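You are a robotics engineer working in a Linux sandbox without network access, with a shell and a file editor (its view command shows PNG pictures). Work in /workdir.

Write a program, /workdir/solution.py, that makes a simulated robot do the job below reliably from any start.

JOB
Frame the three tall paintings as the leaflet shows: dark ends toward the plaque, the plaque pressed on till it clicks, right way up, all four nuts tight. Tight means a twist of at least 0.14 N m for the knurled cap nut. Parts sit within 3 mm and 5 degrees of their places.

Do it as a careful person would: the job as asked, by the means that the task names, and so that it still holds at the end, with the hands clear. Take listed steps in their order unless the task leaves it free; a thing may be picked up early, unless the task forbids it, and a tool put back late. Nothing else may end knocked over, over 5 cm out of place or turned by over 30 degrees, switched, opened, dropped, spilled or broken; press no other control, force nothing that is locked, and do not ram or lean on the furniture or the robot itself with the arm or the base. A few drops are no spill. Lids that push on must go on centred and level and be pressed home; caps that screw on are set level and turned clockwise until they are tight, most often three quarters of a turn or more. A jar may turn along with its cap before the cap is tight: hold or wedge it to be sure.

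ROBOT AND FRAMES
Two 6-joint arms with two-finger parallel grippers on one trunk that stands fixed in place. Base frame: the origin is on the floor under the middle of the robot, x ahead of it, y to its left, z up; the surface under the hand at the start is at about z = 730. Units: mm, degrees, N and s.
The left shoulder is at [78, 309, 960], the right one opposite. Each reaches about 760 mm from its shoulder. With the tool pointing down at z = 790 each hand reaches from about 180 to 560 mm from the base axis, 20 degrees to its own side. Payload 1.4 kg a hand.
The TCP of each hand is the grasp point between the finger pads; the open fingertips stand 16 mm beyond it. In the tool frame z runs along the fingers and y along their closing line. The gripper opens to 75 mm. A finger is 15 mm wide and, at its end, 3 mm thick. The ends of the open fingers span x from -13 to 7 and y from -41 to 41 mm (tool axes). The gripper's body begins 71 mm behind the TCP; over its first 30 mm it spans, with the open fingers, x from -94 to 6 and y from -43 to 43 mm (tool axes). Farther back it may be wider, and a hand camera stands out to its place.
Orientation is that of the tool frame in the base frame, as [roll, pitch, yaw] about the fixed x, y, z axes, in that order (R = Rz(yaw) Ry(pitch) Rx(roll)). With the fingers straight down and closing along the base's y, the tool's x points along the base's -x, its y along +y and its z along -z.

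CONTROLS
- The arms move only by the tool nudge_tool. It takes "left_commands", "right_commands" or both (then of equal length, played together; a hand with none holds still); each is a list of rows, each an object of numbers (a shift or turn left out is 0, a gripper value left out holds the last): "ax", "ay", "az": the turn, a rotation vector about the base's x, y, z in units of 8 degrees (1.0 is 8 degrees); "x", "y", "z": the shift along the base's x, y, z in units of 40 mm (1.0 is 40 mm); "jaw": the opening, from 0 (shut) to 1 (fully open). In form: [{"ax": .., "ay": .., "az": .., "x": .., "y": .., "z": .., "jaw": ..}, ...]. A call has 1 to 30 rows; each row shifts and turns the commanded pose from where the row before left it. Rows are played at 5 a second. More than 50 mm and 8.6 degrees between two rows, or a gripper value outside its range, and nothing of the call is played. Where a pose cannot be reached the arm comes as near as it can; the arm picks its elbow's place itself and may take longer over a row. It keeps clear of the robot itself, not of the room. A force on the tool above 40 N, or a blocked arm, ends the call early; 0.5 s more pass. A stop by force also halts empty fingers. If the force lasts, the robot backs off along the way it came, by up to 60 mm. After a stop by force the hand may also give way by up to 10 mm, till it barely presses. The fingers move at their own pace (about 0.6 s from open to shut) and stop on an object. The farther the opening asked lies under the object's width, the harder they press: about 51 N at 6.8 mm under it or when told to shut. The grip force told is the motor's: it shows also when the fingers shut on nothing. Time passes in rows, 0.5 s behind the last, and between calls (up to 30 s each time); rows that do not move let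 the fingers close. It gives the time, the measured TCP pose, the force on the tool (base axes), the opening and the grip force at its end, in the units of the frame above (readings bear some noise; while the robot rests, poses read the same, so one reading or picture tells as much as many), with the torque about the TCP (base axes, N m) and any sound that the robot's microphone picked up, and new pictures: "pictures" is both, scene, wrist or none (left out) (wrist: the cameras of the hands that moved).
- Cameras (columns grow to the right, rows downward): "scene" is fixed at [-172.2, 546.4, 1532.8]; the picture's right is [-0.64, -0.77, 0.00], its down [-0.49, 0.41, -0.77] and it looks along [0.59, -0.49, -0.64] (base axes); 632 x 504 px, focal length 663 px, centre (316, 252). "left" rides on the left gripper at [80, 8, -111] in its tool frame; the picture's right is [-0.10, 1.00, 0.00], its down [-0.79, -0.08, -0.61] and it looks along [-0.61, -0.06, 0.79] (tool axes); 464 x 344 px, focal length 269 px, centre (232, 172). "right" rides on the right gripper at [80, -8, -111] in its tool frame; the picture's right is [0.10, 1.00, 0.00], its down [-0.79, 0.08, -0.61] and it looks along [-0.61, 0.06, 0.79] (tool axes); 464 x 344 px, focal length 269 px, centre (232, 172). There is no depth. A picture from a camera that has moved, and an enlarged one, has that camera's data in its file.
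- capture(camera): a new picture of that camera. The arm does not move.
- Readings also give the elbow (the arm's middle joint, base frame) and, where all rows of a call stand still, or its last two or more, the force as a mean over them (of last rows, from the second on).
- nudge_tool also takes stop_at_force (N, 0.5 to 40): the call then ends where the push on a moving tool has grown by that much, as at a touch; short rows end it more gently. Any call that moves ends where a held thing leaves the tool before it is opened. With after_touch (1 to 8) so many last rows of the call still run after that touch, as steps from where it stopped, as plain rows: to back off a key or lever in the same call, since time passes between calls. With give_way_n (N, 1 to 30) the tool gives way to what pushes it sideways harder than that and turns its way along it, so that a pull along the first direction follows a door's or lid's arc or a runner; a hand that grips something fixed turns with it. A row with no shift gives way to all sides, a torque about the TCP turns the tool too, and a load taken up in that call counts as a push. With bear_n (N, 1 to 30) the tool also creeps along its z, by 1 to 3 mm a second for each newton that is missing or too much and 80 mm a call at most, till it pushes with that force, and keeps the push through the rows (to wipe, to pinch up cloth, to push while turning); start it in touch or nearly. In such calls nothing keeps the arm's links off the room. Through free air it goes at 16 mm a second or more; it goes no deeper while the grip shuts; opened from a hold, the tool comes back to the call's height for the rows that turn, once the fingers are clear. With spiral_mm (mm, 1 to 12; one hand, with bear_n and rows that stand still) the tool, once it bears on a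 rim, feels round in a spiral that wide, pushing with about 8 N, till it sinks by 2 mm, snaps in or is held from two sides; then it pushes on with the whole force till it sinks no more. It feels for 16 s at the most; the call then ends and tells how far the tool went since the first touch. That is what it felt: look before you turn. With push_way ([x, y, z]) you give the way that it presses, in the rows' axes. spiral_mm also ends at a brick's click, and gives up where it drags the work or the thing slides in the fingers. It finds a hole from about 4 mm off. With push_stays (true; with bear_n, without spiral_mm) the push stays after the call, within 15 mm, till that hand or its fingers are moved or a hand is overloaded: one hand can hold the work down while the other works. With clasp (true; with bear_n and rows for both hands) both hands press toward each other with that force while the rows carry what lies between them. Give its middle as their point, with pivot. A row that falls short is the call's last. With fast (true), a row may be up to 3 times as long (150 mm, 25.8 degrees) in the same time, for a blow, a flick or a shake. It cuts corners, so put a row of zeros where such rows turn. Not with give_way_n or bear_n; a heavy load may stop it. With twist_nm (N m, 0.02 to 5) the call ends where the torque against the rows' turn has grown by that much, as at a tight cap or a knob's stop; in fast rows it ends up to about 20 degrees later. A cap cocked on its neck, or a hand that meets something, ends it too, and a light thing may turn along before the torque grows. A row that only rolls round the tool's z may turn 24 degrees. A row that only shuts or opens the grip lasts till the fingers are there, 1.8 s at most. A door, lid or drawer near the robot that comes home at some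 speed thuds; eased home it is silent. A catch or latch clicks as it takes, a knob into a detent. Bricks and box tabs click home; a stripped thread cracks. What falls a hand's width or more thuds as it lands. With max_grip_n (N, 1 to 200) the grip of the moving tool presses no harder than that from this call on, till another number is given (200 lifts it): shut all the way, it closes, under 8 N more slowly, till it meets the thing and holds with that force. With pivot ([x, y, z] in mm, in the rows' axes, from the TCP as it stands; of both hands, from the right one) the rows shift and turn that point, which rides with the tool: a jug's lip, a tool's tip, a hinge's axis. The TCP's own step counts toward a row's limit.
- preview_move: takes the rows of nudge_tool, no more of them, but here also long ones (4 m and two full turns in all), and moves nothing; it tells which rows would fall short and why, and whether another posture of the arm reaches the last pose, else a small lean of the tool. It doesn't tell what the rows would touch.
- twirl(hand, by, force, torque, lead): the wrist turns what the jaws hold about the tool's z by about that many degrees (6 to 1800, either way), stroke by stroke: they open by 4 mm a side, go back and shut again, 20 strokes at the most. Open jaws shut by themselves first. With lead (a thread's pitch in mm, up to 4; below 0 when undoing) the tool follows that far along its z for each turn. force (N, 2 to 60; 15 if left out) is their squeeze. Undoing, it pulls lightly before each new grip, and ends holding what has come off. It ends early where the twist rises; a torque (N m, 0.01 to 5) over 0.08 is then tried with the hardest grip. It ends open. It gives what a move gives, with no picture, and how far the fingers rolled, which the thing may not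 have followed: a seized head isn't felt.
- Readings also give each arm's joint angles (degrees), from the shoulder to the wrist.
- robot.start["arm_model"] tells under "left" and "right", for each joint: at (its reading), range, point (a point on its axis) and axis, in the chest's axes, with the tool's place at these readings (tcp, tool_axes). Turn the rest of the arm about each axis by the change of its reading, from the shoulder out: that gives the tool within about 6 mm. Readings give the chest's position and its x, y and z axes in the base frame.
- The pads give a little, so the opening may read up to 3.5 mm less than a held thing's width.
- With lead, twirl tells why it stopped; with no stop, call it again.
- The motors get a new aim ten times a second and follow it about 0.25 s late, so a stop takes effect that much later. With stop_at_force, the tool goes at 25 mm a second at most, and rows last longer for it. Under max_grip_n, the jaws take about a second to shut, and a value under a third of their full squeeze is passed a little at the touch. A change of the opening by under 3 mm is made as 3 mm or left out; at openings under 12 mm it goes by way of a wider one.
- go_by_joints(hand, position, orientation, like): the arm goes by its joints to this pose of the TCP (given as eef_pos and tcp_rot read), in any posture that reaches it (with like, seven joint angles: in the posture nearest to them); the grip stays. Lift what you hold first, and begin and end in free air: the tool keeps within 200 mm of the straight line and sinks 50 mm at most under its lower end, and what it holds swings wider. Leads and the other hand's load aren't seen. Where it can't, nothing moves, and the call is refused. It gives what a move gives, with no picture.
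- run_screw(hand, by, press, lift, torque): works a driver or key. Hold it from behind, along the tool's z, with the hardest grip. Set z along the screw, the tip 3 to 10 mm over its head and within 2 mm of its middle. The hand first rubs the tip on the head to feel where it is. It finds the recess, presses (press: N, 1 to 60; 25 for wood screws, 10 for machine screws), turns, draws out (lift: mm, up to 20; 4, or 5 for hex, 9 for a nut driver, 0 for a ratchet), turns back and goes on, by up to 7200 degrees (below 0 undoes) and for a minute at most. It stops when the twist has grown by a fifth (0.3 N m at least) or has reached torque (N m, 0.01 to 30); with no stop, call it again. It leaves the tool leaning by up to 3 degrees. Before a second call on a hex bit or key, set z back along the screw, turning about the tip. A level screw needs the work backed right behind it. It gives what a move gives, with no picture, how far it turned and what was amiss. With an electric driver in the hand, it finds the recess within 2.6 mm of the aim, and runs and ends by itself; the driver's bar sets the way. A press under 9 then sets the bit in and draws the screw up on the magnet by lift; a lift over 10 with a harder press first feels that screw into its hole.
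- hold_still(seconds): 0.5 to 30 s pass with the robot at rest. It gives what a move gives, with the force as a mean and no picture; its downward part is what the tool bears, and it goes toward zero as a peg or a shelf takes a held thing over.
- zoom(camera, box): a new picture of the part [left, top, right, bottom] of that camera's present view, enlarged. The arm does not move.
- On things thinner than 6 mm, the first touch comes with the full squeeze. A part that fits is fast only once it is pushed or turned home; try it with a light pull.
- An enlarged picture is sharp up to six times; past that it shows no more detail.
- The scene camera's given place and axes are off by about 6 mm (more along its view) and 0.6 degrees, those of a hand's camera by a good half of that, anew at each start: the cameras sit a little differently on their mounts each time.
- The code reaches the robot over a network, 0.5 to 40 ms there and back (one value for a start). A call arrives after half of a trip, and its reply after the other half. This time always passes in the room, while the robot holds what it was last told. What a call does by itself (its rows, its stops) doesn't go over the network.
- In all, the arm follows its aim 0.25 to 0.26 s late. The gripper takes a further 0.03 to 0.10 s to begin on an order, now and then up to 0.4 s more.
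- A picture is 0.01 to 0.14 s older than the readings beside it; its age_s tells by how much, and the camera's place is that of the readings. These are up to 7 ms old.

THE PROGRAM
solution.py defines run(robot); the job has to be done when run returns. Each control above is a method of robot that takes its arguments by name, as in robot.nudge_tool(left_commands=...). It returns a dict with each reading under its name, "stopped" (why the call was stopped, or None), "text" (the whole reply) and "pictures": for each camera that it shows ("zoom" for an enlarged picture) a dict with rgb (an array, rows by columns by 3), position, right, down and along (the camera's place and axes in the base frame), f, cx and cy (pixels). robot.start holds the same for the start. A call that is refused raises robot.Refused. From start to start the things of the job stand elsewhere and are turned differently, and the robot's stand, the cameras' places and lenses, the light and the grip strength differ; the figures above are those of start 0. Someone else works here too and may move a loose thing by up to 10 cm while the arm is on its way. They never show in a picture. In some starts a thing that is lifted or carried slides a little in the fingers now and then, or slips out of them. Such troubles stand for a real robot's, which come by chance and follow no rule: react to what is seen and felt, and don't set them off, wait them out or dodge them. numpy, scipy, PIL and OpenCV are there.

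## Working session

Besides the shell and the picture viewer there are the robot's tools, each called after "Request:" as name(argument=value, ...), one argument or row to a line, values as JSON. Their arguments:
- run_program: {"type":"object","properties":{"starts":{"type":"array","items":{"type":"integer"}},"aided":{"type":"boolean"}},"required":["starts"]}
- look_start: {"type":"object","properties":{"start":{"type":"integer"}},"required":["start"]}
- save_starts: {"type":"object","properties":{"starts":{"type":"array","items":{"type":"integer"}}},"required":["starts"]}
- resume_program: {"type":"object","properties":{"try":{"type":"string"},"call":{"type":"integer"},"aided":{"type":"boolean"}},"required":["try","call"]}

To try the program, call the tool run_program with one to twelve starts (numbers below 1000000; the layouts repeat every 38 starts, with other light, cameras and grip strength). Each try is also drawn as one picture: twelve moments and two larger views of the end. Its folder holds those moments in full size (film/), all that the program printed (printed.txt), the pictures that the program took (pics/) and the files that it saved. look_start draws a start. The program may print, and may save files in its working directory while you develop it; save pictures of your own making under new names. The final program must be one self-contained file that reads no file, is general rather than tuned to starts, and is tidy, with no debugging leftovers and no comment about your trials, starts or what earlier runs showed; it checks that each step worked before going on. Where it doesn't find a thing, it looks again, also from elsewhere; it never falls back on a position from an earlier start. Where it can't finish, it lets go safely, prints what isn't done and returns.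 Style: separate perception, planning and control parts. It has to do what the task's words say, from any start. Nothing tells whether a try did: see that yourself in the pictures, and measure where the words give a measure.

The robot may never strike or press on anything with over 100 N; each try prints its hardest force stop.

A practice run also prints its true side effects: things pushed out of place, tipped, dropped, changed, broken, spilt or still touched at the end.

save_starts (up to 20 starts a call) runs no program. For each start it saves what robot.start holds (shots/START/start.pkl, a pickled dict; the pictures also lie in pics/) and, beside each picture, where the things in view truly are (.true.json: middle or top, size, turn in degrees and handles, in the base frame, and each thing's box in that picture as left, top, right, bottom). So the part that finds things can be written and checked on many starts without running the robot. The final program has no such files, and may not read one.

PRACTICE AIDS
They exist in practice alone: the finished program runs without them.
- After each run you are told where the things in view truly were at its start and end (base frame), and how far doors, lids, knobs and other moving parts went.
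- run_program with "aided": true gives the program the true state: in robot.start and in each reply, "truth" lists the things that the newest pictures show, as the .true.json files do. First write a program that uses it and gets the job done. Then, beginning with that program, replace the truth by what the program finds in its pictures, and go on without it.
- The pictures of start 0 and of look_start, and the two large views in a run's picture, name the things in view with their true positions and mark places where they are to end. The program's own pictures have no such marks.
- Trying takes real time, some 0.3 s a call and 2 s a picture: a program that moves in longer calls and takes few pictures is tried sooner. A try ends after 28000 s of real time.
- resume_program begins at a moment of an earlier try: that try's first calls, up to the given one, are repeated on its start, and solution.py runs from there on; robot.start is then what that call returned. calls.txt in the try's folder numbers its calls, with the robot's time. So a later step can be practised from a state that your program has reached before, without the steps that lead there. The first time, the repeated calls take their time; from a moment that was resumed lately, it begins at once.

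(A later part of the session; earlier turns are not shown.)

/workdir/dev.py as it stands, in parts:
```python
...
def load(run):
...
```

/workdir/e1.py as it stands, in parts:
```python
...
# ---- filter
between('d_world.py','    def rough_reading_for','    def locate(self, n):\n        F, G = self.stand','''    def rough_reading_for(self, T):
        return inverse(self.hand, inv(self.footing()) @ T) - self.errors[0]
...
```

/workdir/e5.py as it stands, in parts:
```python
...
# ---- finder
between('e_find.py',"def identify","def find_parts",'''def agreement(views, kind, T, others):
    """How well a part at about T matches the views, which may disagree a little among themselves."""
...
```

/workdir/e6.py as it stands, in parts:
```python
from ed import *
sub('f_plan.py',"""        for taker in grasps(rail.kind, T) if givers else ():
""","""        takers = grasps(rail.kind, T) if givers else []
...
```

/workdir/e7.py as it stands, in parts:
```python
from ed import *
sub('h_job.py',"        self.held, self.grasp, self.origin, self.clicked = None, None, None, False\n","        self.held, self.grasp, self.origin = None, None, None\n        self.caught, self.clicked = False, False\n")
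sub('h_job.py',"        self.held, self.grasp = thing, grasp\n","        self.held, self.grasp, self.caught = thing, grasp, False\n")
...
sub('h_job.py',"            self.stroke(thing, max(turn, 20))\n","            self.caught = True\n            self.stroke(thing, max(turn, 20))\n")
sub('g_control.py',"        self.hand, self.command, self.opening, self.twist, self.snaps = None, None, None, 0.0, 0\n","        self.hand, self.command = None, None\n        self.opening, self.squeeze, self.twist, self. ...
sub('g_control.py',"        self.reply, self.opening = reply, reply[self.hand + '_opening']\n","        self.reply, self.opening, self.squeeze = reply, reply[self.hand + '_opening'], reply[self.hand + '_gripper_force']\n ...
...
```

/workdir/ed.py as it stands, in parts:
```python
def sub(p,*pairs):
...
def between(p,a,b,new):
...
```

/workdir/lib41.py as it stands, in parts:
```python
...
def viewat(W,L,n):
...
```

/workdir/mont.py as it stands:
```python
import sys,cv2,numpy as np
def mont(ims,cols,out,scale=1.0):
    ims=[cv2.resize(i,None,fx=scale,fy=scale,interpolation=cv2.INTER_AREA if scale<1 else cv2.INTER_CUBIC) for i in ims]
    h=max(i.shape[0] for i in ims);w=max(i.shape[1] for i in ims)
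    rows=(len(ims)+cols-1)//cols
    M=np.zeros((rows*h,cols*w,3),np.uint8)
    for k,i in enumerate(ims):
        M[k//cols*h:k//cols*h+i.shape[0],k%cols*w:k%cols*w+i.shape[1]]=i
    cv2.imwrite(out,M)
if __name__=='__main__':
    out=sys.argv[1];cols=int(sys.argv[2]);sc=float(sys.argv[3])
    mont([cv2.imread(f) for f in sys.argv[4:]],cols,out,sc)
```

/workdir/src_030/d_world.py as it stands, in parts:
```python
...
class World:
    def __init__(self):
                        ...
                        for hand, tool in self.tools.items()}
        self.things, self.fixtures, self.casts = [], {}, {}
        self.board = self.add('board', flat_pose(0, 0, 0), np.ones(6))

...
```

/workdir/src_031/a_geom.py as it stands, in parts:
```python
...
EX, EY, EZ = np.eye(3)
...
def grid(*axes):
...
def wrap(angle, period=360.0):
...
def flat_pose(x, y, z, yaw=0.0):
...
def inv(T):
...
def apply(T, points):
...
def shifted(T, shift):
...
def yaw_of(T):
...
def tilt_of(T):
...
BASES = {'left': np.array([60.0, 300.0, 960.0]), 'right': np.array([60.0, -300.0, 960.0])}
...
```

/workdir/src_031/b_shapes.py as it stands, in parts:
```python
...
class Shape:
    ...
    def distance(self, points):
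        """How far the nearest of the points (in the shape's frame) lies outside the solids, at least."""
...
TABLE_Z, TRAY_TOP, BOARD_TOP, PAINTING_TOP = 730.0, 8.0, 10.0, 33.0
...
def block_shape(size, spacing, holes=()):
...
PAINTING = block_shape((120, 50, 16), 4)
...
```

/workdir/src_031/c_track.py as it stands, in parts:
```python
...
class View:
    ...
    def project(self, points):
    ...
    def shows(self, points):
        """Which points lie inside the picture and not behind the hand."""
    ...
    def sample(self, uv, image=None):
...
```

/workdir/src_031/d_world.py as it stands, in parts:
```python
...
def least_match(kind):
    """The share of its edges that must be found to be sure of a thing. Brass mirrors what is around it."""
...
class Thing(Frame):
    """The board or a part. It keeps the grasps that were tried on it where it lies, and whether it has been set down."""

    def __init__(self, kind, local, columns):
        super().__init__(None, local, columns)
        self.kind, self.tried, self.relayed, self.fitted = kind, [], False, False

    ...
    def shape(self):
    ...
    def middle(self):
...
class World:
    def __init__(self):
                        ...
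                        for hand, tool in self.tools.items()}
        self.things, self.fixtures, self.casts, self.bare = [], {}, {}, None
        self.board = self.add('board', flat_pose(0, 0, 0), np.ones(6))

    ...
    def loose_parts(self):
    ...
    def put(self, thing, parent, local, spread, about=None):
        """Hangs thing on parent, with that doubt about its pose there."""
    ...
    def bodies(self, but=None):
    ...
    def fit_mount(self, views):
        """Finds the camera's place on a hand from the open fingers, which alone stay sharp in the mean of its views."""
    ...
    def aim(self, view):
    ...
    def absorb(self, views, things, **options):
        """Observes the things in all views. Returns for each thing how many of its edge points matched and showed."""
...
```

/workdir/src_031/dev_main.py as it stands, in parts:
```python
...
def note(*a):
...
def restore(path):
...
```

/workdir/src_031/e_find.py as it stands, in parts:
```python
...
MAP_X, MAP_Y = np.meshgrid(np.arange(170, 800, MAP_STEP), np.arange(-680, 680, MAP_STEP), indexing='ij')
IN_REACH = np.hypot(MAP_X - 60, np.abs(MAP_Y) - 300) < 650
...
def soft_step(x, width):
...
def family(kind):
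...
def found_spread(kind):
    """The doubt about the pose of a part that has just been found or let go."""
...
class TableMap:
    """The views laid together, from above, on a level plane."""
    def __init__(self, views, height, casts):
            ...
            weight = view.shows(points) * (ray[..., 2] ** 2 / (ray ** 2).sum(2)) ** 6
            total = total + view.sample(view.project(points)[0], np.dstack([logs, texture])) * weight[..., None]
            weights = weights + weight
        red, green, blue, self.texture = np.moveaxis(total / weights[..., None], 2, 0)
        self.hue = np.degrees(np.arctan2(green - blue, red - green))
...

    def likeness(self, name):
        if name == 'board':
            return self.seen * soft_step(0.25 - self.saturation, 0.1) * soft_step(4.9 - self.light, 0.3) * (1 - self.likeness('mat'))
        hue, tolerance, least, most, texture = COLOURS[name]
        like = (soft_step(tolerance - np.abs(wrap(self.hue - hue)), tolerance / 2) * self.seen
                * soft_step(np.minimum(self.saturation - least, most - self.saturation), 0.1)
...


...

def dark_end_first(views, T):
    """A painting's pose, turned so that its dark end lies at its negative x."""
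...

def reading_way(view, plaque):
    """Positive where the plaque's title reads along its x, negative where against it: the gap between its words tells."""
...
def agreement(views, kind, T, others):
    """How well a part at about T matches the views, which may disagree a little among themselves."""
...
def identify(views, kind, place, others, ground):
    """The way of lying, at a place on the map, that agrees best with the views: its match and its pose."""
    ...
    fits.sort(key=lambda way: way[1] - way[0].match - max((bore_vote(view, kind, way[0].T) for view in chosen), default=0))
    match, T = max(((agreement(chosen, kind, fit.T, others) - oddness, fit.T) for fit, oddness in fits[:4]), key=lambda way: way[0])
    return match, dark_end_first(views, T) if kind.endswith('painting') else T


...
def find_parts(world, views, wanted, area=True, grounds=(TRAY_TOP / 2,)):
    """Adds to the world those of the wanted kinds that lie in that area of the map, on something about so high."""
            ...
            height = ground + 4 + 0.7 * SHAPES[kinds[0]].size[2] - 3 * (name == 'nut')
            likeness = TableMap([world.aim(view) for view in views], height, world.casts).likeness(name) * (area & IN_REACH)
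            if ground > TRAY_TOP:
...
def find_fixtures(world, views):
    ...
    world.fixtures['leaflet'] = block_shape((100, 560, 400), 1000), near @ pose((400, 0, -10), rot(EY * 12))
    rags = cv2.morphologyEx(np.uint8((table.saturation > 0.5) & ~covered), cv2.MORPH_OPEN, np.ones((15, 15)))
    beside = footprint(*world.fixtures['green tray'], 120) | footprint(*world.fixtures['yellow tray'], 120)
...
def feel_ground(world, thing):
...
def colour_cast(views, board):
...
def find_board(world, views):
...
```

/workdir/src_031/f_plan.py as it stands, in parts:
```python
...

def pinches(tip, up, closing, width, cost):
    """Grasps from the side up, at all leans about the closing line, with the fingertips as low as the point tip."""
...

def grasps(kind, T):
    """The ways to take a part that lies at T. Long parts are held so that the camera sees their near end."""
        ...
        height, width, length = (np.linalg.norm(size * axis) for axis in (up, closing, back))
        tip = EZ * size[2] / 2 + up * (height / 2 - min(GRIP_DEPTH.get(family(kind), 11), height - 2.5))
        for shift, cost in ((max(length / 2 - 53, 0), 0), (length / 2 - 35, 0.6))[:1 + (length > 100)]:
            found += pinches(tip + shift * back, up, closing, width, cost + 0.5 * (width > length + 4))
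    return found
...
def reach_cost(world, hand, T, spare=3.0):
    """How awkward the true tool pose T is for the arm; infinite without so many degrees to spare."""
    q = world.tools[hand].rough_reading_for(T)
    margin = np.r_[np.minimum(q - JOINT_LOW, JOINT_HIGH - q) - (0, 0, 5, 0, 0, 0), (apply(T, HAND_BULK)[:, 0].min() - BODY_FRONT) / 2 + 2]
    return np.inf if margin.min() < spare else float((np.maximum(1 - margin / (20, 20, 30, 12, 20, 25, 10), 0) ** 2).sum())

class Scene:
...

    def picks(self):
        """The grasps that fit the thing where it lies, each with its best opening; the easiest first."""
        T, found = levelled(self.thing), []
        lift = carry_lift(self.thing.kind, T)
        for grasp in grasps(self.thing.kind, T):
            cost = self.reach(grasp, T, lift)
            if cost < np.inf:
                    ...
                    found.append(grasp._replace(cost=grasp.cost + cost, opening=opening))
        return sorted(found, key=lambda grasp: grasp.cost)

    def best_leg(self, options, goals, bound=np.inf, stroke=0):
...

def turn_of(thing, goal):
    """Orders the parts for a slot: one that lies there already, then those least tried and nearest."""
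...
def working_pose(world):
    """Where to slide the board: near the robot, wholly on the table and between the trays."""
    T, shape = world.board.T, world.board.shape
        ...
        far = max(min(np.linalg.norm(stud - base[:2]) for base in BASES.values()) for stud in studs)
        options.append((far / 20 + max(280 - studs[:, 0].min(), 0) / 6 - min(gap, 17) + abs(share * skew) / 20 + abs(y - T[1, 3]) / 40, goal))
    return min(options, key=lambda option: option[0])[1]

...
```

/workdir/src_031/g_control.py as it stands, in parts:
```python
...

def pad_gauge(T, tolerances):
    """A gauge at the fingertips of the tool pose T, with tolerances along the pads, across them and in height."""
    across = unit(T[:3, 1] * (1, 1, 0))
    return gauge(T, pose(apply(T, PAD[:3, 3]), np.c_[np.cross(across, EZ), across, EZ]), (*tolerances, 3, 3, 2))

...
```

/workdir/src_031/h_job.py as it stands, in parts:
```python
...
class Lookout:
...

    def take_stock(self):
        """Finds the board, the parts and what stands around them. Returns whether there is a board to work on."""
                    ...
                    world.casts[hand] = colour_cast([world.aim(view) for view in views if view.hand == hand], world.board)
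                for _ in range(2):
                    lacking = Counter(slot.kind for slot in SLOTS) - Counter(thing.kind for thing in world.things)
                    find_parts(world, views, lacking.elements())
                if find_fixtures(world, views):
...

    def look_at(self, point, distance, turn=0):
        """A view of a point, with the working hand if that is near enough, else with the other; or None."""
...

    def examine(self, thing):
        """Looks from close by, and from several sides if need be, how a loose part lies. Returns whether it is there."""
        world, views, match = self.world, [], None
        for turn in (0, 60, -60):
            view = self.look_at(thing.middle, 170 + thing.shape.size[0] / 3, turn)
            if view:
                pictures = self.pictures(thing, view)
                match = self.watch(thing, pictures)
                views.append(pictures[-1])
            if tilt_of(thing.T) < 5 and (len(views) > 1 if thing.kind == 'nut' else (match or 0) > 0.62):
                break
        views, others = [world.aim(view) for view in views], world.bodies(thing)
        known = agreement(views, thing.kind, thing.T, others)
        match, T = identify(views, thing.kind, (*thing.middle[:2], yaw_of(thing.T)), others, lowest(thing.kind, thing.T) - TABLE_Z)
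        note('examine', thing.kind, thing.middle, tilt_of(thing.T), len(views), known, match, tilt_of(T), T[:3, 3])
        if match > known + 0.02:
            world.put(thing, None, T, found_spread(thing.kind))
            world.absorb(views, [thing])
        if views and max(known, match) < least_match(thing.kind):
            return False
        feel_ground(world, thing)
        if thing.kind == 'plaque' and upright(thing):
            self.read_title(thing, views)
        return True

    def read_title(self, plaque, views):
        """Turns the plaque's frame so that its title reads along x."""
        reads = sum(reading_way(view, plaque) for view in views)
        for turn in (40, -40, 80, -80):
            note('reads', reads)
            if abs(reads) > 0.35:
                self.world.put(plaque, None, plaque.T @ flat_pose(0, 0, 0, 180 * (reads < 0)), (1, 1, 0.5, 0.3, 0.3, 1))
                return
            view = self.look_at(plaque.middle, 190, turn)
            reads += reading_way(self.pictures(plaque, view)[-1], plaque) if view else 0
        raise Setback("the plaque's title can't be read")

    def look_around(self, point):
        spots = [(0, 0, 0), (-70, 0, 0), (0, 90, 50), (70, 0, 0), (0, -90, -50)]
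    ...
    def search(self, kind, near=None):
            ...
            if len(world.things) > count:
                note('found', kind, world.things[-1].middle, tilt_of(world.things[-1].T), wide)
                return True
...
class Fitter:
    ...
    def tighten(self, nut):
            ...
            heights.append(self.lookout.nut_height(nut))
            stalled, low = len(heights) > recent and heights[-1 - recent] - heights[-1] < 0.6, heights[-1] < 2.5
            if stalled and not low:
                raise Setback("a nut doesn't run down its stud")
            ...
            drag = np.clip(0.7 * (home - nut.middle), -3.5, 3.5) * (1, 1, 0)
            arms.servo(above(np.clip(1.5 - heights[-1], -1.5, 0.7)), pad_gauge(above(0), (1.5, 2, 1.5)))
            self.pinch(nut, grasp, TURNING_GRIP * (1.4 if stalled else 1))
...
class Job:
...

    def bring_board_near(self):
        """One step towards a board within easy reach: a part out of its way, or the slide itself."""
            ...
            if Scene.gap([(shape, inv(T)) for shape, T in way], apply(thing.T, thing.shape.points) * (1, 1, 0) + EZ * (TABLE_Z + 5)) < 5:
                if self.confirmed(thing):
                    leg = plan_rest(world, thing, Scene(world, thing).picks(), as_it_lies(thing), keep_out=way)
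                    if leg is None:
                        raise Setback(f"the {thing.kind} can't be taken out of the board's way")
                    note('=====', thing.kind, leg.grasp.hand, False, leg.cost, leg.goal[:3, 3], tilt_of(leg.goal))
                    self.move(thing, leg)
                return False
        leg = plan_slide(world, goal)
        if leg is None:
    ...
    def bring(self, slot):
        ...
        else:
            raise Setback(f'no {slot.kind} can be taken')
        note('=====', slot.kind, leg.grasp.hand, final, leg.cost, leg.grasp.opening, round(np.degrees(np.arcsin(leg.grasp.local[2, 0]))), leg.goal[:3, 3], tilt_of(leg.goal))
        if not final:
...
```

```bash
cd /workdir && cat src/dev_main.py; cat sm.py; cat pv.py; cat truth.py; ls runs | tail -40; df -h . | tail -1
```

```text
import os, time, pickle, traceback
np.set_printoptions(precision=2,suppress=True,linewidth=200)
REC=None; CAP=4300
def note(*a):
    with open('notes.txt','a') as f: print(f'[{REC.n}]',*[round(float(x),2) if isinstance(x,(float,np.floating)) else x for x in a],file=f)
KNOWN=('left_','right_','chest','time','truth')
class Rec:
    def __init__(self, robot, n=0):
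        self.robot=robot; self.start=robot.start; self.Refused=robot.Refused; self.n=n; self.log={n:('start',{},self.slim(robot.start))}
    def slim(self,r):
        out={k:v for k,v in r.items() if k not in('pictures','arm_model')}
        out['pictures']={c:{**{k:v for k,v in p.items() if k!='rgb'},'png':cv2.imencode('.jpg',p['rgb'],[1,95,cv2.IMWRITE_JPEG_SAMPLING_FACTOR,cv2.IMWRITE_JPEG_SAMPLING_FACTOR_444])[1].tobytes()} for c,p in (r.get('pictures') or {}).items()}
        return out
    def __getattr__(self,name):
        if name.startswith('__'): raise AttributeError(name)
        f=getattr(self.robot,name)
        def call(**kw):
            try: r=f(**kw)
            except self.Refused as e: note('!! REFUSED',name,e); raise
            if r.get('time',0)>CAP: raise SystemExit('time cap')
            self.n+=1; self.log[self.n]=(name,kw,self.slim(r))
            m=[l for l in r['text'].split('\n') if l and not l.startswith(KNOWN) and 'allow a turn' not in l and '.png' not in l and l!='taken']
            if name!='zoom' and (r.get('stopped') or m): note('!!',name,r.get('stopped'),m)
            return r
        return call
    def save(self): pickle.dump(self.log,open('log.pkl','wb'))
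OWN=('left_','right_','chest','time','truth')
class Rec:
    def __init__(self, robot, n=0):
        self.robot=robot; self.start=robot.start; self.Refused=robot.Refused; self.n=n; self.log={n:('start',{},self.slim(robot.start))}
    def slim(self,r):
        out={k:v for k,v in r.items() if k not in('pictures','arm_model')}
        out['pictures']={c:{**{k:v for k,v in p.items() if k!='rgb'},'png':cv2.imencode('.jpg',p['rgb'],[1,95,cv2.IMWRITE_JPEG_SAMPLING_FACTOR,cv2.IMWRITE_JPEG_SAMPLING_FACTOR_444])[1].tobytes()} for c,p in (r.get('pictures') or {}).items()}
        return out
    def __getattr__(self,name):
        if name.startswith('__'): raise AttributeError(name)
        f=getattr(self.robot,name)
        def call(**kw):
            try: r=f(**kw)
            except self.Refused as e: note('!! REFUSED',name,e); raise
            if r.get('time',0)>CAP: raise SystemExit('time cap')
            self.n+=1; self.log[self.n]=(name,kw,self.slim(r))
            m=[l for l in r['text'].split('\n') if l and not l.startswith(KNOWN) and 'allow a turn' not in l and '.png' not in l and l!='taken']
            if name!='zoom' and (r.get('stopped') or m): note('!!',name,r.get('stopped'),m)
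            return r
        return call
    def save(self): pickle.dump(self.log,open('log.pkl','wb'))
import io
class Pk(pickle.Pickler):
    def persistent_id(self,o):
        if isinstance(o,Rec): return 'REC'
        if isinstance(o,type) and globals().get(o.__name__) is o and o.__name__ in OWN: return o.__name__
    def reducer_override(self,o):
        if type(o).__name__ in OWN and not isinstance(o,(tuple,type)): return make,(type(o).__name__,),vars(o)
        if o is make: return str,('MAKE',)
        return NotImplemented
OWN=('Job','Lookout','Fitter','Arms','World','Frame','Thing','Tool','Shape','View')
def checkpoint(job,tag):
    import sys,types
    m=sys.modules.setdefault('devmod',types.ModuleType('devmod'))
    for k in OWN+('Slot','Grasp','Leg'): globals()[k].__module__='devmod'; setattr(m,k,globals()[k])
    robot,job.arms.robot=job.arms.robot,None; reply,job.arms.reply=job.arms.reply,None
    mis,job.mishaps=job.mishaps,None
    pickle.dump(job,open(f'ck_{REC.n}.pkl','wb')); job.mishaps=mis; job.arms.robot=robot; job.arms.reply=reply; note('CHECKPOINT',tag,'t',reply['time'],'cpu',time.process_time())
def restore(path):
    import sys,types
    m=sys.modules.setdefault('devmod',types.ModuleType('devmod'))
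    for k in OWN+('Slot','Grasp','Leg'): globals()[k].__module__='devmod'; setattr(m,k,globals()[k])
    job=pickle.load(open(path,'rb')); job.arms.robot=REC
    for t in job.world.things:
        for k,v in (('tried',[]),('relayed',False),('fitted',t in getattr(job,'fitted',[]))): vars(t).setdefault(k,v)
    vars(job.world).setdefault('bare',np.zeros(MAP_X.shape,bool)); vars(job).setdefault('filled',len(getattr(job,'fitted',[])))
    job.mishaps=(Setback,REC.Refused,ValueError,IndexError) if REC else (Setback,)
    return job
OVER={}
_absorb=World.absorb
def absorb(self,views,things,**o):
    r=_absorb(self,views,things,**o)
    if len(views)==1 and REC:
        v=views[0]; OVER[REC.n]=[visible_edges(v,t.shape,t.T,self.bodies(t))[0] for t in things] if self.aim2(v) else None
    return r
def aim2(self,v):
    v.T=self.tools[v.hand].true_pose(v.joints,v.lag)@self.cameras[v.hand].local; return True
World.absorb=absorb; World.aim2=aim2
_save=Rec.save
def save(self): _save(self); pickle.dump(OVER,open('over.pkl','wb'))
Rec.save=save

import sys
_watch,_hold,_fit=Lookout.watch,Fitter.check_hold,Fitter.fit
LAST=[None,None]
def watch(self,*a,**k): LAST[0]=r=_watch(self,*a,**k); return r
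def check_hold(self):
    f=sys._getframe(1); tag=f.f_code.co_name
    if tag=='feel_pivot': tag={'land':'landed','went_on':'shaken','lower':'sink'}[f.f_back.f_code.co_name]
    tag={'land':'align','pick':'lifted','fit':'over'}.get(tag,tag); thing=self.held
    try: _hold(self)
    finally: note(tag,LAST[0],offset(self.world,thing,LAST[1]) if tag not in('lifted','hand_over') else '',step_between(inv(self.grasp.local),thing.local)[[0,2,4,5]])
def fit(self,slot,goal): LAST[1]=nearest_place(self.world,slot,goal); return _fit(self,slot,goal)
Lookout.watch,Fitter.check_hold,Fitter.fit=watch,check_hold,fit
# summary of a run's notes
import sys,glob,re
for d in sorted(glob.glob(f'/workdir/runs/{sys.argv[1]}_start*'),key=lambda d:int(d.split('start')[1])):
    try:L=open(d+'/notes.txt').read().split('\n')
    except: print(d,'no notes');continue
    out=[];k=0
    for l in L:
        m=re.match(r'\[(\d+)\] (.*)',l)
        if not m:
            if re.match(r'\w*(Error|Exception)',l):out.append('\n   CRASH '+l)
            continue
        n,t=m.groups()
        if t.startswith('====='):
            w=t.split();out.append(' '+w[1][:2]+('' if 'True' in t else '>'))
        elif t=='RETRY':out.append('r')
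        elif t.startswith('stroke '):k+=1
        elif t.startswith('CHECKPOINT tight'):out.append(str(k));k=0
        elif t.startswith('CHECKPOINT stock'):out.append('')
        elif t.startswith('stock') and t!='stock True 16':out.append(t)
        elif t.startswith('SETBACK'):out.append(f'[{n}:'+t[8:].replace('the ','')+']')
        elif t.startswith(('GAVE','ALL DONE','REFUSED','board lost','found')):out.append(f' <{n}:{t[:40]}>')
        elif t.startswith('!!') and 'zoom' not in t and 'snap' not in t:out.append(f' <{n}:{t[3:70]}>')
    print(d.split('start')[1]+':',''.join(out))
import sys,pickle,cv2,numpy as np,os
from mont import mont
run=sys.argv[1];L=pickle.load(open(f'/workdir/runs/{run}/log.pkl','rb'));ims=[]
O=pickle.load(open(f'/workdir/runs/{run}/over.pkl','rb')) if os.path.exists(f'/workdir/runs/{run}/over.pkl') else {}
crop=os.environ.get('CROP');crop=eval(crop) if crop else None;Z=float(os.environ.get('Z',1))
for a in sys.argv[2:]:
    n=int(a.rstrip('o'))
    while not L[n][2].get('pictures'):n-=1
    for c,p in L[n][2]['pictures'].items():
        im=cv2.imdecode(np.frombuffer(p['png'],np.uint8),1)[...,::-1].copy();im=(255*(im/255.)**.75).astype(np.uint8)
        im=cv2.resize(im,None,fx=Z,fy=Z,interpolation=cv2.INTER_CUBIC)
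        if a.endswith('o'):
            for k,uv in enumerate(O.get(n) or []):
                for u in uv: cv2.circle(im,tuple(((u+.5)*Z-.5).round().astype(int)),1 if Z>1.9 else 0,[(0,255,0),(0,255,255),(255,0,255),(255,255,0)][k%4],-1)
        if crop: im=im[int(crop[1]*Z):int(crop[3]*Z),int(crop[0]*Z):int(crop[2]*Z)].copy()
        cv2.putText(im,str(n),(5,18),0,.6,(0,255,255),2);ims.append(im)
mont(ims,min(int(os.environ.get('N',3)),len(ims)),'/workdir/v/a.png',1.0)
import json,glob
def truth(s):
    out={}
    for c in ('scene','left','right'):
        for t in json.load(open(f'/workdir/shots/{s}/pics/000_{c}.true.json'))['things']:
            out[(t['name'],tuple(t['centre']))]=t
    return list(out.values())
027_start32
027_start34
027_start5
027_start9
028_start0
028_start1
028_start10
028_start14
028_start18
028_start19
028_start29
028_start32
028_start34
028_start9
029_start0
029_start14
029_start29
029_start34
029_start9
030_start0
030_start14
030_start17
030_start19
030_start2
030_start32
030_start5
030_start9
031_start38
031_start39
031_start42
031_start45
031_start47
031_start48
031_start52
031_start56
031_start65
031_start67
031_start72
031_start73
032_start17
/dev/vda        252G  6.9G   75G   9% /
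```

```bash
cd /workdir && cat > an81.py <<'E'
import glob,re,collections,numpy as np
M=collections.defaultdict(list)
for d in sorted(glob.glob('runs/03[01]_start*')+glob.glob('runs/027_start*')):
    L=open(d+'/notes.txt').read().split('\n');on=False;out=''
    for l in L:
        m=re.match(r'\[(\d+)\] examine ([a-z ]+) \[.*?\] (\S+) (\d) (\S+) (\S+) (\S+)',l)
        if m and '027' not in d: M[m[2].split()[-1]].append((float(m[5]),float(m[6]),int(m[4]),float(m[3]),float(m[7]),d[5:]+':'+m[1]))
        if '=====' in l:
            on='plaque' in l
            if on: w=l.split();out+=f' | {w[3][0]} {w[4][0]} c{w[5]} w{w[6]} l{w[7]} '
        if on and 'RETRY' in l: out+='r'
        if on and 'SETBACK' in l: out+='S'
        if on and 'lifted' in l: out+=l[l.rindex('['):]
    print(d[5:],out)
for k,v in M.items():
    a=np.array([x[:5] for x in v]);print(k,len(v),'known pct',np.percentile(a[:,0],[0,2,5,10,25,50,90]).round(2),'changed',[(x[5],x[:5]) for x in v if x[1]>x[0]+.02 and abs(x[3]-x[4])>4])
E
python3 an81.py
```

```text
027_start0  | r F c2.02 w30.0 l0 [-1.36 -0.83 -1.24  0.3 ] | r T c1.25 w30.0 l0 [-0.4   1.05 -1.66  0.1 ]rrr
027_start1  | r T c1.17 w30.0 l0 [-3.03 -0.29 -2.7   0.12]
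027_start14 
027_start17 
027_start19  | r T c1.09 w30.0 l-8 [-2.28  0.12 -2.38  0.07]rrrrrrrrS | r T c1.01 w30.0 l0 [-1.09 -0.54 -2.09  0.06]rr
027_start2 
027_start32  | r T c2.05 w30.0 l-24 [-0.29 -0.12 -0.45  0.06]rrr
027_start34  | r T c2.28 w74.0 l0 [-1.52  0.56  1.03 -0.02]r
027_start5 
027_start9  | r T c1.0 w30.0 l-8 [-0.75 -0.45 -1.3   0.15]rrrrrrrrS | r T c0.86 w30.0 l-8 [ 0.14  0.36 -1.96  0.08]rrrrrrrrS | r T c0.83 w30.0 l0 [-0.96 -0.46 -2.63  0.03]rr
030_start0  | r T c5.96 w74.0 l20 S | r T c5.95 w74.0 l20 S | r T c5.95 w74.0 l20 S | r T c5.95 w74.0 l20 S | r T c5.93 w74.0 l20 S | r T c5.89 w74.0 l20 S | r T c5.86 w74.0 l20 S | r T c5.81 w30.0 l20 [ 1.86  1.72 -0.95 -0.03]S | r T c5.65 w74.0 l20 S | r T c5.62 w74.0 l20 S | r T c5.65 w74.0 l20 S | r T c5.62 w74.0 l20 S
030_start14  | r T c1.92 w74.0 l-8 [ 0.48  0.54 -1.13  0.23]SSSSSSSSSSSS
030_start17  | r T c1.38 w74.0 l-8 [-1.22 -0.23 -3.68 -0.37]r
030_start19  | r T c1.2 w74.0 l0 [-1.01 -0.52 -1.5   0.11]
030_start2  | r T c2.43 w74.0 l-24 [-0.54 -0.45 -1.65  0.2 ]r
030_start32  | r T c2.11 w30.0 l-24 [-1.03 -0.85 -0.89  0.03]
030_start5  | r T c1.55 w74.0 l0 [-1.08  0.74 -0.95  0.06]
030_start9 
031_start38  | r F c2.1 w30.0 l0 [ 0.73  1.23 -0.83 -0.01] | r T c1.33 w74.0 l-8 [-0.06 -0.74 -1.42 -0.28]
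031_start39  | r T c1.16 w30.0 l0 [-2.63  0.03 -3.78 -0.12]
031_start42  | r T c1.37 w30.0 l-16 [-1.65  0.07 -1.6  -0.19]rr
031_start45  | r F c2.06 w30.0 l0 [-1.28 -0.6  -1.41 -0.07] | r T c1.25 w30.0 l0 [ 0.43  0.69 -0.75 -0.06]r
031_start47  | r T c0.93 w30.0 l-8 [-0.27 -0.29 -1.06  0.04]
031_start48  | r T c1.41 w74.0 l0 [ 0.77  1.24 -3.33 -0.07]rr
031_start52  | r T c1.62 w74.0 l0 [-0.99 -0.9  -2.35 -0.22]
031_start56  | r T c1.13 w30.0 l-8 [ 0.13  0.15 -1.37  0.  ]
031_start65  | r T c2.37 w74.0 l0 S | r T c2.15 w74.0 l0 [-0.78 -0.22 -4.89 -0.25]rrS | r T c2.23 w74.0 l-8 [-0.7   0.1  -5.74 -0.35]rrrrrrrrS | r F c2.52 w30.0 l0 [ 1.72  0.74 -0.56 -0.16] | r T c1.35 w74.0 l-8 [-0.31  0.41 -3.48 -0.46]
031_start67  | r T c1.13 w74.0 l-8 SSSSSSSSSSSS
031_start72  | r T c2.31 w74.0 l0 [-0.17  0.45 -0.7  -0.23]rrrrr
031_start73 
cleat 91 known pct [0.03 0.09 0.22 0.24 0.72 0.77 0.84] changed [('031_start48:177', (0.63, 0.66, 1, 0.27, 8.94)), ('031_start73:1334', (0.23, 0.36, 3, 5.65, 26.4))]
painting 72 known pct [0.55 0.56 0.59 0.63 0.65 0.69 0.76] changed []
plaque 48 known pct [0.06 0.09 0.28 0.39 0.45 0.65 0.78] changed [('030_start17:548', (0.25, 0.68, 3, 12.01, 0.34)), ('031_start45:482', (0.67, 0.73, 1, 0.79, 5.44)), ('031_start65:485', (0.06, 0.1, 3, 0.61, 20.77)), ('031_start67:530', (0.62, 0.65, 1, 0.62, 13.11)), ('031_start67:584', (0.09, 0.35, 3, 12.46, 1.02))]
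rail 116 known pct [0.04 0.39 0.65 0.66 0.71 0.79 0.85] changed [('030_start19:717', (0.04, 0.07, 3, 0.13, 9.71)), ('030_start2:837', (0.65, 0.72, 1, 0.37, 4.62)), ('031_start45:599', (0.78, 0.81, 1, 0.17, 68.83)), ('031_start45:632', (0.54, 0.81, 3, 68.45, 0.66)), ('031_start47:754', (0.71, 0.76, 1, 1.01, 5.32)), ('031_start52:886', (0.7, 0.85, 1, 0.7, 12.0)), ('031_start56:774', (0.68, 0.73, 1, 0.28, 5.29)), ('031_start56:809', (0.71, 0.74, 1, 0.5, 7.72)), ('031_start72:794', (0.33, 0.38, 3, 0.08, 16.26))]
nut 98 known pct [0.   0.07 0.48 0.5  0.53 0.58 0.7 ] changed [('031_start48:1798', (0.07, 0.13, 2, 0.05, 94.25)), ('031_start56:1631', (0.41, 0.56, 3, 7.62, 92.16))]
```

```bash
cd /workdir && python3 - <<'E'
from ed import *
between('e_find.py','def dark_end_first','def reading_way','''def dark_way(view, painting):
    """Positive where a painting's dark end lies at its negative x, negative where it lies at the other."""
    ends = [apply(painting.T, grid(side * np.arange(34, 58, 4), range(-20, 21, 5), [16])) for side in (-1, 1)]
    if min(view.shows(end).mean() for end in ends) < 0.3:
        return 0.0
    low, high = (np.log(view.sample(view.project(end[view.shows(end)])[0][None]).max(2) + 8).mean() for end in ends)
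    return high - low


''')
sub('e_find.py','''    match, T = max(((agreement(chosen, kind, fit.T, others) - oddness, fit.T) for fit, oddness in fits[:4]), key=lambda way: way[0])
    return match, dark_end_first(views, T) if kind.endswith('painting') else T
''','''    return max(((agreement(chosen, kind, fit.T, others) - oddness, fit.T) for fit, oddness in fits[:4]), key=lambda way: way[0])
''')
between('h_job.py','    def examine(self, thing):','    def look_around','''    def examine(self, thing):
        """Looks from close by, and from several sides if need be, how a loose part lies. Returns whether it is there."""
        world, views, known, match = self.world, [], 0, 0
        least, thing.sought = least_match(thing.kind) + 0.1 * (not thing.sought), False
        for turn in (0, 60, -60):
            view = self.look_at(thing.middle, 170 + thing.shape.size[0] / 3, turn)
            if view is None:
                continue
            pictures = self.pictures(thing, view)
            self.watch(thing, pictures)
            views, others = [world.aim(view) for view in views + pictures[-1:]], world.bodies(thing)
            known = agreement(views, thing.kind, thing.T, others)
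            match, T = identify(views, thing.kind, (*thing.middle[:2], yaw_of(thing.T)), others, lowest(thing.kind, thing.T) - TABLE_Z)
            note('examine', thing.kind, thing.middle, tilt_of(thing.T), len(views), known, match, tilt_of(T), T[:3, 3])
            if tilt_of(thing.T) < 5 and known > max(match - 0.02, least + 0.05) and len(views) > (thing.kind == 'nut'):
                break
        if views and max(known, match) < least:
            return False
        if match > known + 0.02:
            world.put(thing, None, T, found_spread(thing.kind))
            world.absorb(views, [thing])
        feel_ground(world, thing)
        way = {'plaque': reading_way}.get(thing.kind, dark_way if thing.shape is PAINTING else None)
        return way is None or not upright(thing) or self.orient(thing, way, views)

    def orient(self, thing, way, views):
        """Turns a part's frame end for end if the views vote for that by way. Returns whether they were clear."""
        votes = sum(way(view, thing) for view in views)
        for turn in (40, -40, 80, -80):
            note('votes', votes)
            if abs(votes) > 0.35:
                self.world.put(thing, None, thing.T @ flat_pose(0, 0, 0, 180 * (votes < 0)), (1, 1, 0.5, 0.3, 0.3, 1))
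                return True
            view = self.look_at(thing.middle, 170 + thing.shape.size[0] / 2, turn)
            votes += way(self.pictures(thing, view)[-1], thing) if view else 0
        return False

''')
sub('h_job.py','''                note('found', kind,''','''                world.things[-1].sought = True
                note('found', kind,''',
'''            stalled, low = len(heights) > recent and heights[-1 - recent] - heights[-1] < 0.6, heights[-1] < 2.5
''','''            stalled = len(heights) > recent and heights[-1 - recent] - heights[-1] < 0.6
            low = heights[-1] < max(2.5, heights[0] - 3)
''',
'''            for _ in range(2):
                arms.glide(leg.goal @ inv(held), pace=8)
''','''            T = leg.goal @ inv(held)
            arms.glide(T, pace=8)
            arms.glide(shifted(T, (T[:3, 3] - arms.tool.T[:3, 3]) * (1, 1, 0)), pace=8)
''')
sub('d_world.py','''    """The board or a part. It keeps the grasps that were tried on it where it lies, and whether it has been set down."""''',
'''    """The board or a part. It keeps the grasps tried on it where it lies, and whether it was searched for or set down."""''',
"self.kind, self.tried, self.relayed, self.fitted = kind, [], False, False","self.kind, self.tried, self.sought, self.relayed, self.fitted = kind, [], False, False, False")
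sub('dev_main.py',"('relayed',False),","('relayed',False),('sought',False),")
sub('f_plan.py','''    return np.inf if margin.min() < spare else float((np.maximum(1 - margin / (20, 20, 30, 12, 20, 25, 10), 0) ** 2).sum())''',
'''    nearness = np.maximum(1 - margin / (20, 20, 30, 12, 20, 25, 10), 0)
    return np.inf if margin.min() < spare else float(nearness ** 2 @ (1, 1, 6 if q[2] < 90 else 1, 1, 1, 1, 1))''',
'''    """How awkward the true tool pose T is for the arm; infinite without so many degrees to spare."""''',
'''    """How awkward the true tool pose T is for the arm, above all a stretched one; infinite without so many degrees to spare."""''')
E
./build.sh exp20; cat > an82.py <<'E'
exec(open('lib41.py').read()); note=lambda *a:None
import sys
# dark_way values in the examine views of past runs
for run in sorted(glob.glob('runs/031_start*')):
    L=pickle.load(open(run+'/log.pkl','rb'));cks=sorted(int(re.findall(r'ck_(\d+)',p)[0]) for p in glob.glob(run+'/ck_*.pkl'));out=[]
    for l in open(run+'/notes.txt'):
        m=re.match(r'\[(\d+)\] examine (\w+ painting)',l)
        if m:
            n=int(m[1]);W=restore(f'{run}/ck_{max(c for c in cks if c<n)}.pkl').world
            t=[t for t in W.things if t.kind==m[2]][0];v=viewat(W,L,n);W.absorb([v],[t],restless=True);W.aim(v)
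            out.append(f'{m[2][0]}{dark_way(v,t):.2f}')
    print(run[5:],*out)
E
python3 an82.py
```

```text
031_start38 o1.99 p1.30 b1.87
031_start39 o2.03 p2.01 b1.32
031_start42 o2.06 o0.00 p2.03 p1.37 b1.59 b0.00
031_start45 o1.62 p2.05 b1.53
031_start47 o1.91 o0.00 p1.97 p0.00 b1.79 b0.57
031_start48 o2.03 p1.78 b1.17
031_start52 o1.36 p1.76 b1.34
031_start56 o-1.87 o0.00 p1.79 b0.00 b1.12
031_start65 o1.98 p1.99 b1.70
031_start67 o2.10 o0.00 p1.86 p0.00 b1.19 b0.35
031_start72 o1.74 p2.04 b1.53
031_start73
```

```bash
cd /workdir && cat > an83.py <<'E'
exec(open('lib41.py').read()); note=lambda *a:None
import sys
from mont import mont
ims=[]
for run in sys.argv[1:]:
    job=restore(f'runs/{run}/ck_97.pkl');W=job.world
    L=pickle.load(open(f'runs/{run}/log.pkl','rb'))
    views=[viewat(W,L,n) for n in range(1,98) if L[n][0]=='capture']
    pts=np.dstack([MAP_X,MAP_Y,np.full_like(MAP_X,TABLE_Z+20)]);tot=0;w=1e-9
    for v in views:
        ray=pts-v.T[:3,3];wt=v.shows(pts)*(ray[...,2]**2/(ray**2).sum(2))**6
        tot=tot+v.sample(v.project(pts)[0])*wt[...,None];w=w+wt
    T=TableMap(views,20,W.casts)
    ims.append(np.uint8(tot/w[...,None])[::-1,::-1,::-1].copy())
    ims.append(np.uint8(255*np.dstack([T.likeness('cleat'),T.likeness('rail'),T.likeness('orange painting')]))[::-1,::-1].copy())
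    print(W.casts,[round(float((v.rgb.max(2)>250).mean()),2) for v in views])
mont(ims,2,'v/a.png',1)
E
python3 an83.py 031_start73
```

```text
{'left': array([ 0.05, -0.01, -0.03], dtype=float32), 'right': array([ 0.07, -0.  , -0.06], dtype=float32)} [0.06, 0.07, 0.06, 0.01, 0.03, 0.05, 0.02, 0.08, 0.06, 0.02, 0.0, 0.0, 0.01, 0.0, 0.0, 0.04, 0.0, 0.0, 0.0, 0.0, 0.0, 0.0]
```

View /workdir/v/a.png

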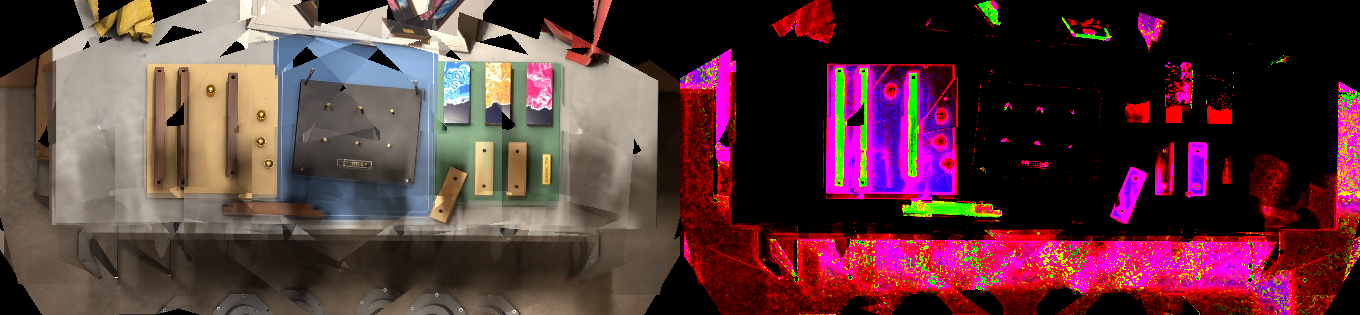

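```bash
cd /workdir && python3 - <<'E'
from ed import *
sub('e_find.py','''            total = total + view.sample(view.project(points)[0], np.dstack([logs, texture])) * weight[..., None]
''','''            layers = np.dstack([logs, texture, view.rgb.max(2) > 244])
            total = total + view.sample(view.project(points)[0], layers) * weight[..., None]
''',
"red, green, blue, self.texture = np","red, green, blue, self.texture, self.glare = np",
'''    def likeness(self, name):
        if name''','''    def likeness(self, name):
        """From 0 to 1, how much each cell looks like that thing. Where it is overexposed, its hue is less certain."""
        if name''',
'''        like = (soft_step(tolerance - np.abs(wrap(self.hue - hue)), tolerance / 2) * self.seen''',
'''        like = (soft_step(tolerance + 30 * self.glare - np.abs(wrap(self.hue - hue)), tolerance / 2) * self.seen''',
'''likeness(name) * (area & IN_REACH)''','''likeness(name) * (area & world.table)''',
'''    rags = cv2.morphologyEx(np.uint8((table.saturation''','''    world.table = IN_REACH & (MAP_X > near[0, 3] - 45) & (np.abs(MAP_Y - near[1, 3]) < 570)
    rags = cv2.morphologyEx(np.uint8((table.saturation''')
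sub('d_world.py',"self.things, self.fixtures, self.casts, self.bare = [], {}, {}, None","self.things, self.fixtures, self.casts = [], {}, {}\n        self.table, self.bare = None, None")
sub('dev_main.py',"    vars(job.world).setdefault('bare'","    vars(job.world).setdefault('table',IN_REACH)\n    vars(job.world).setdefault('bare'")
between('h_job.py','    def take_stock(self):','    def look_at(','''    def calibrate(self, views):
        """Learns the cameras' places and colour casts and the arms' errors. Returns whether the board was there for it."""
        world = self.world
        own = {hand: [view for view in views if view.hand == hand] for hand in BASES}
        for hand in BASES:
            world.fit_mount(own[hand])
        if find_board(world, views):
            world.casts = {hand: colour_cast([world.aim(view) for view in own[hand]], world.board) for hand in BASES}
        return bool(world.casts)

    def take_stock(self):
        """Finds the board, the parts and what stands around them. Returns whether there is a board to work on."""
        world, views = self.world, []
        for shift in (0, 50, -40):
            views += self.survey(shift)
            if (world.casts or self.calibrate(views)) and find_fixtures(world, views):
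                for _ in range(2):
                    find_parts(world, views, lacking(world))
                find_fixtures(world, views)
                if not lacking(world):
                    break
        for thing in world.loose_parts():
            feel_ground(world, thing)
        return world.table is not None

''')
sub('f_plan.py','''def pinches(tip''','''def lacking(world):
    """The kinds of the parts that the job needs and that haven't been found."""
    return list((Counter(slot.kind for slot in SLOTS) - Counter(thing.kind for thing in world.things)).elements())


def pinches(tip''',
"def grasps(kind, T):","def grasps(kind, T, shallower=0):",
"tip = EZ * size[2] / 2 + up * (height / 2 - min(GRIP_DEPTH.get(family(kind), 11), height - 2.5))",
"tip = EZ * size[2] / 2 + up * (height / 2 + shallower - min(GRIP_DEPTH.get(family(kind), 11), height - 2.5))",
"cost + 0.5 * (width > length + 4))","cost + 2 * (width > length + 4))",
'''    def picks(self):
        """The grasps that fit the thing where it lies, each with its best opening; the easiest first."""''',
'''    def picks(self, shallower=0):
        """The grasps that fit the thing where it lies, each with its best opening; the easiest first."""''',
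"        for grasp in grasps(self.thing.kind, T):\n            cost = self.reach","        for grasp in grasps(self.thing.kind, T, shallower):\n            cost = self.reach",
"        return sorted(found, key=lambda grasp: grasp.cost)\n","        return sorted(found, key=lambda grasp: grasp.cost) if found or shallower else self.picks(3)\n",
'''        options.append((far / 20 + max(280 - studs[:, 0].min(), 0) / 6 - min(gap, 17) + abs(share * skew) / 20 + abs(y - T[1, 3]) / 40, goal))
''','''        cost = far / 20 + max(280 - studs[:, 0].min(), 0) / 6 - min(gap, 17) + abs(share * skew) / 20 + abs(y - T[1, 3]) / 40
        options.append((cost, shifted(goal, -EX * np.clip(far - 510, 0, 13))))
''',
"Where to slide the board: near the robot, wholly on the table and between the trays.","Where to slide the board: between the trays, and as near the table's edge as the reach to its far studs needs.")
sub('g_control.py','''def pad_gauge(T, tolerances):''','''def pad_gauge(T, tolerances, tilt=3):''',"(*tolerances, 3, 3, 2))","(*tolerances, tilt, tilt, 2))")
sub('h_job.py',"pad_gauge(above(0), (1.5, 2, 1.5)))","pad_gauge(above(0), (1.5, 2, 1.5), tilt=1.8))",
'''                if self.confirmed(thing):
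                    leg = plan_rest(world, thing, Scene(world, thing).picks(), as_it_lies(thing), keep_out=way)
                    if leg is None:
                        raise Setback(f"the {thing.kind} can't be taken out of the board's way")
                    note('=====', thing.kind, leg.grasp.hand, False, leg.cost, leg.goal[:3, 3], tilt_of(leg.goal))
                    self.move(thing, leg)
                return False
''','''                self.clear_away(thing, way)
                return False
''',
'''    def bring_board_near(self):''','''    def clear_away(self, thing, way):
        """Moves a loose part out of the way, a list of bodies."""
        if self.confirmed(thing):
            leg = plan_rest(self.world, thing, Scene(self.world, thing).picks(), as_it_lies(thing), keep_out=way)
            if leg is None:
                raise Setback(f"the {thing.kind} can't be taken out of the way")
            note('=====', thing.kind, leg.grasp.hand, False, leg.cost, leg.goal[:3, 3], tilt_of(leg.goal))
            self.move(thing, leg)

    def bring_board_near(self):''',
'''            raise Setback(f'no {slot.kind} can be taken')
''','''            neighbour = crowding(world, thing)
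            if neighbour is None:
                raise Setback(f'no {slot.kind} can be taken')
            self.clear_away(neighbour, [(block_shape(thing.shape.size + (30, 30, 0), 1000), thing.T)])
            return None
''')
sub('f_plan.py','''def turn_of(thing, goal):''','''def crowding(world, thing):
    """The loose part that lies nearest to a thing, if it is near enough to be in the fingers' way."""
    gaps = [(thing.shape.distance(apply(inv(thing.T) @ other.T, other.shape.points)), other)
            for other in world.loose_parts() if other is not thing]
    return min(gaps + [(16, None)], key=lambda pair: pair[0])[1]


def turn_of(thing, goal):''')
E
./build.sh exp20; python3 an83.py 031_start73; (python3 an63.py 031_start73 031_start56 031_start48 031_start38 031_start39 031_start42 > /tmp/o1 2>&1 &  python3 an63.py 031_start45 031_start47 031_start52 031_start65 031_start67 031_start72 > /tmp/o2 2>&1; wait; cat /tmp/o1 /tmp/o2)
```

```text
{'left': array([ 0.05, -0.01, -0.03], dtype=float32), 'right': array([ 0.07, -0.  , -0.06], dtype=float32)} [0.06, 0.07, 0.06, 0.01, 0.03, 0.05, 0.02, 0.08, 0.06, 0.02, 0.0, 0.0, 0.01, 0.0, 0.0, 0.04, 0.0, 0.0, 0.0, 0.0, 0.0, 0.0]
031_start73 CLEAR short rail (array([374., 232.]), np.float64(6.3)) B [539. -36.] -> [428. -36.] -90 ('r', 16) | cl:r8 cl:r8 cl:r0 or:r16 pi:r24 bl:r16 pl:r0>r0 lo:l24 lo:l0 sh:l32 sh:l0Hr8 nu:l0>r16 Sr8/190 nu:l8 Sl0/190 nu:l16 Sl16/170 nu:l24 Sr0/190 t 42
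031_start56 TILT nut 8 90; B [505.  12.] -> [428.   9.] 0 ('l', 8) | cl:r0 cl:r8 cl:r24 or:r16 pi:r16 bl:r24 pl:r0 lo:l0 lo:l8 sh:l0>l32 sh:l0 nu:l16 Sl24/150 nu:l0 Sl0/190 nu:l0 Sl0/190 nu:l24>r24 Sr16/140 t 37
031_start48 B [481.  -1.] -> [385.  -2.] -90 ('l', 8) | cl:r8 cl:r0 cl:r0 or:r8 pi:r0 bl:r0 pl:r0>r0 lo:l8 lo:l0Hr0 sh:l16 sh:l0 nu:l0>r8 Sr8/190 nu:l8 Sl8/190 nu:l0 Sl0/190 nu:l8 Sl8/190 t 43
031_start38 B [ 430. -133.] -> [ 385. -149.] -97 ('r', 0) | cl:r0 cl:r0 cl:r0 or:r0 pi:r8 bl:r0 pl:r0>r0 lo:l0>r0 lo:l0 sh:l8>r16 sh:l8 nu:r24 Sr0/190 nu:l0 Sl0/190 nu:r16 Sr8/190 nu:r90(6)>l-66>r0 Sr0/190 t 45
031_start39 B [409.  30.] -> [385.  26.] 0 ('r', 0) | cl:r0 cl:r8 cl:r16 or:r0 pi:r8 bl:r16 pl:r0>r0 lo:l0 lo:l0 sh:l8 sh:l0 nu:l8 Sl8/190 nu:l-28>l0 Sl0/190 nu:l0 Sl0/190 nu:l32 Sr8/190 t 42
031_start42 B [525.  33.] -> [385.  33.] 86 ('l', 8) | cl:r0 cl:r0 cl:r16 or:r8>r0 pi:r8>r0 bl:r8>r16 pl:r16 lo:l0 lo:l0 sh:l0 sh:l0 nu:l0 Sl0/190 nu:l24 Sr0/190 nu:l0 Sl0/190 nu:l0 Sl0/190 t 38
031_start45 CLEAR cleat (array([ 458., -280.]), np.float64(1.7)) B [577. -96.] -> [422. -79.] -88 ('r', 16) | cl:r8 cl:r0 cl:r0 or:r16 pi:r24 bl:r16 pl:r0>r0 lo:l24 lo:l0 sh:l8>r16 sh:l0 nu:l0>r8 Sr8/190 nu:l0 Sl0/190 nu:l16 Sl16/150 nu:l24 Sr8/190 t 39
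031_start47 B [ 484. -111.] -> [ 388. -127.] 180 ('r', 8) | cl:r0 cl:r0 cl:r0 or:r8>r0 pi:r16>r0 bl:r8>r0 pl:r0 lo:l8>r8 lo:l0Hr0 sh:l0 sh:l0>r8 nu:r0 Sr0/190 nu:l24 Sr16/170 nu:r24 Sr8/190 nu:l16 Sr0/190 t 38
031_start52 CLEAR short rail (array([374., 231.]), np.float64(7.0)) B [551. -40.] -> [434. -39.] -87 ('r', 16) | cl:r16 cl:r8 cl:r0 or:r16 pi:r16 bl:r16 pl:r0>r0 lo:l24 lo:l0 sh:l8>r8 sh:l0Hr8 nu:l0>r16 Sr8/190 nu:l0 Sl8/190 nu:l16 Sl16/180 nu:l24 Sr8/190 t 45
031_start65 CLEAR long rail (array([ 298., -456.]), np.float64(3.8)) B [516. -84.] -> [385. -70.] -88 ('r', 8) | cl:r0 cl:r0 cl:r0 or:r8 pi:r16 bl:r8 pl:r0>r0 lo:l16 lo:r0 sh:l32>r16 sh:l0 nu:l24>r24 Sr0/190 nu:l0 Sl0/190 nu:l8 Sl8/190 nu:l24 Sr8/190 t 37
031_start67 TILT nut 7 90; B [394.   7.] -> [385.   5.] -180 ('l', 0) | cl:r8 cl:r0 cl:r0 or:r0>r8 pi:r0>r0 bl:r8>r0 pl:r0>r8 lo:l8 lo:l0 sh:l0 sh:l16 nu:l0 Sr0/190 nu:l8 Sl8/190 nu:l32 Sr8/190 nu:l0 Sr0/190 t 40
031_start72 B [571. -69.] -> [424. -68.] -86 ('r', 16) | cl:r8 cl:r0 cl:r0 or:r16 pi:r24 bl:r16 pl:r0>r0 lo:l24 lo:l0Hr0 sh:l32(12)>r32(3) sh:l8 nu:l16>r24 Sr8/190 nu:l0 Sl0/190 nu:l16 Sl16/180 nu:l32 Sr0/190 t 46
```

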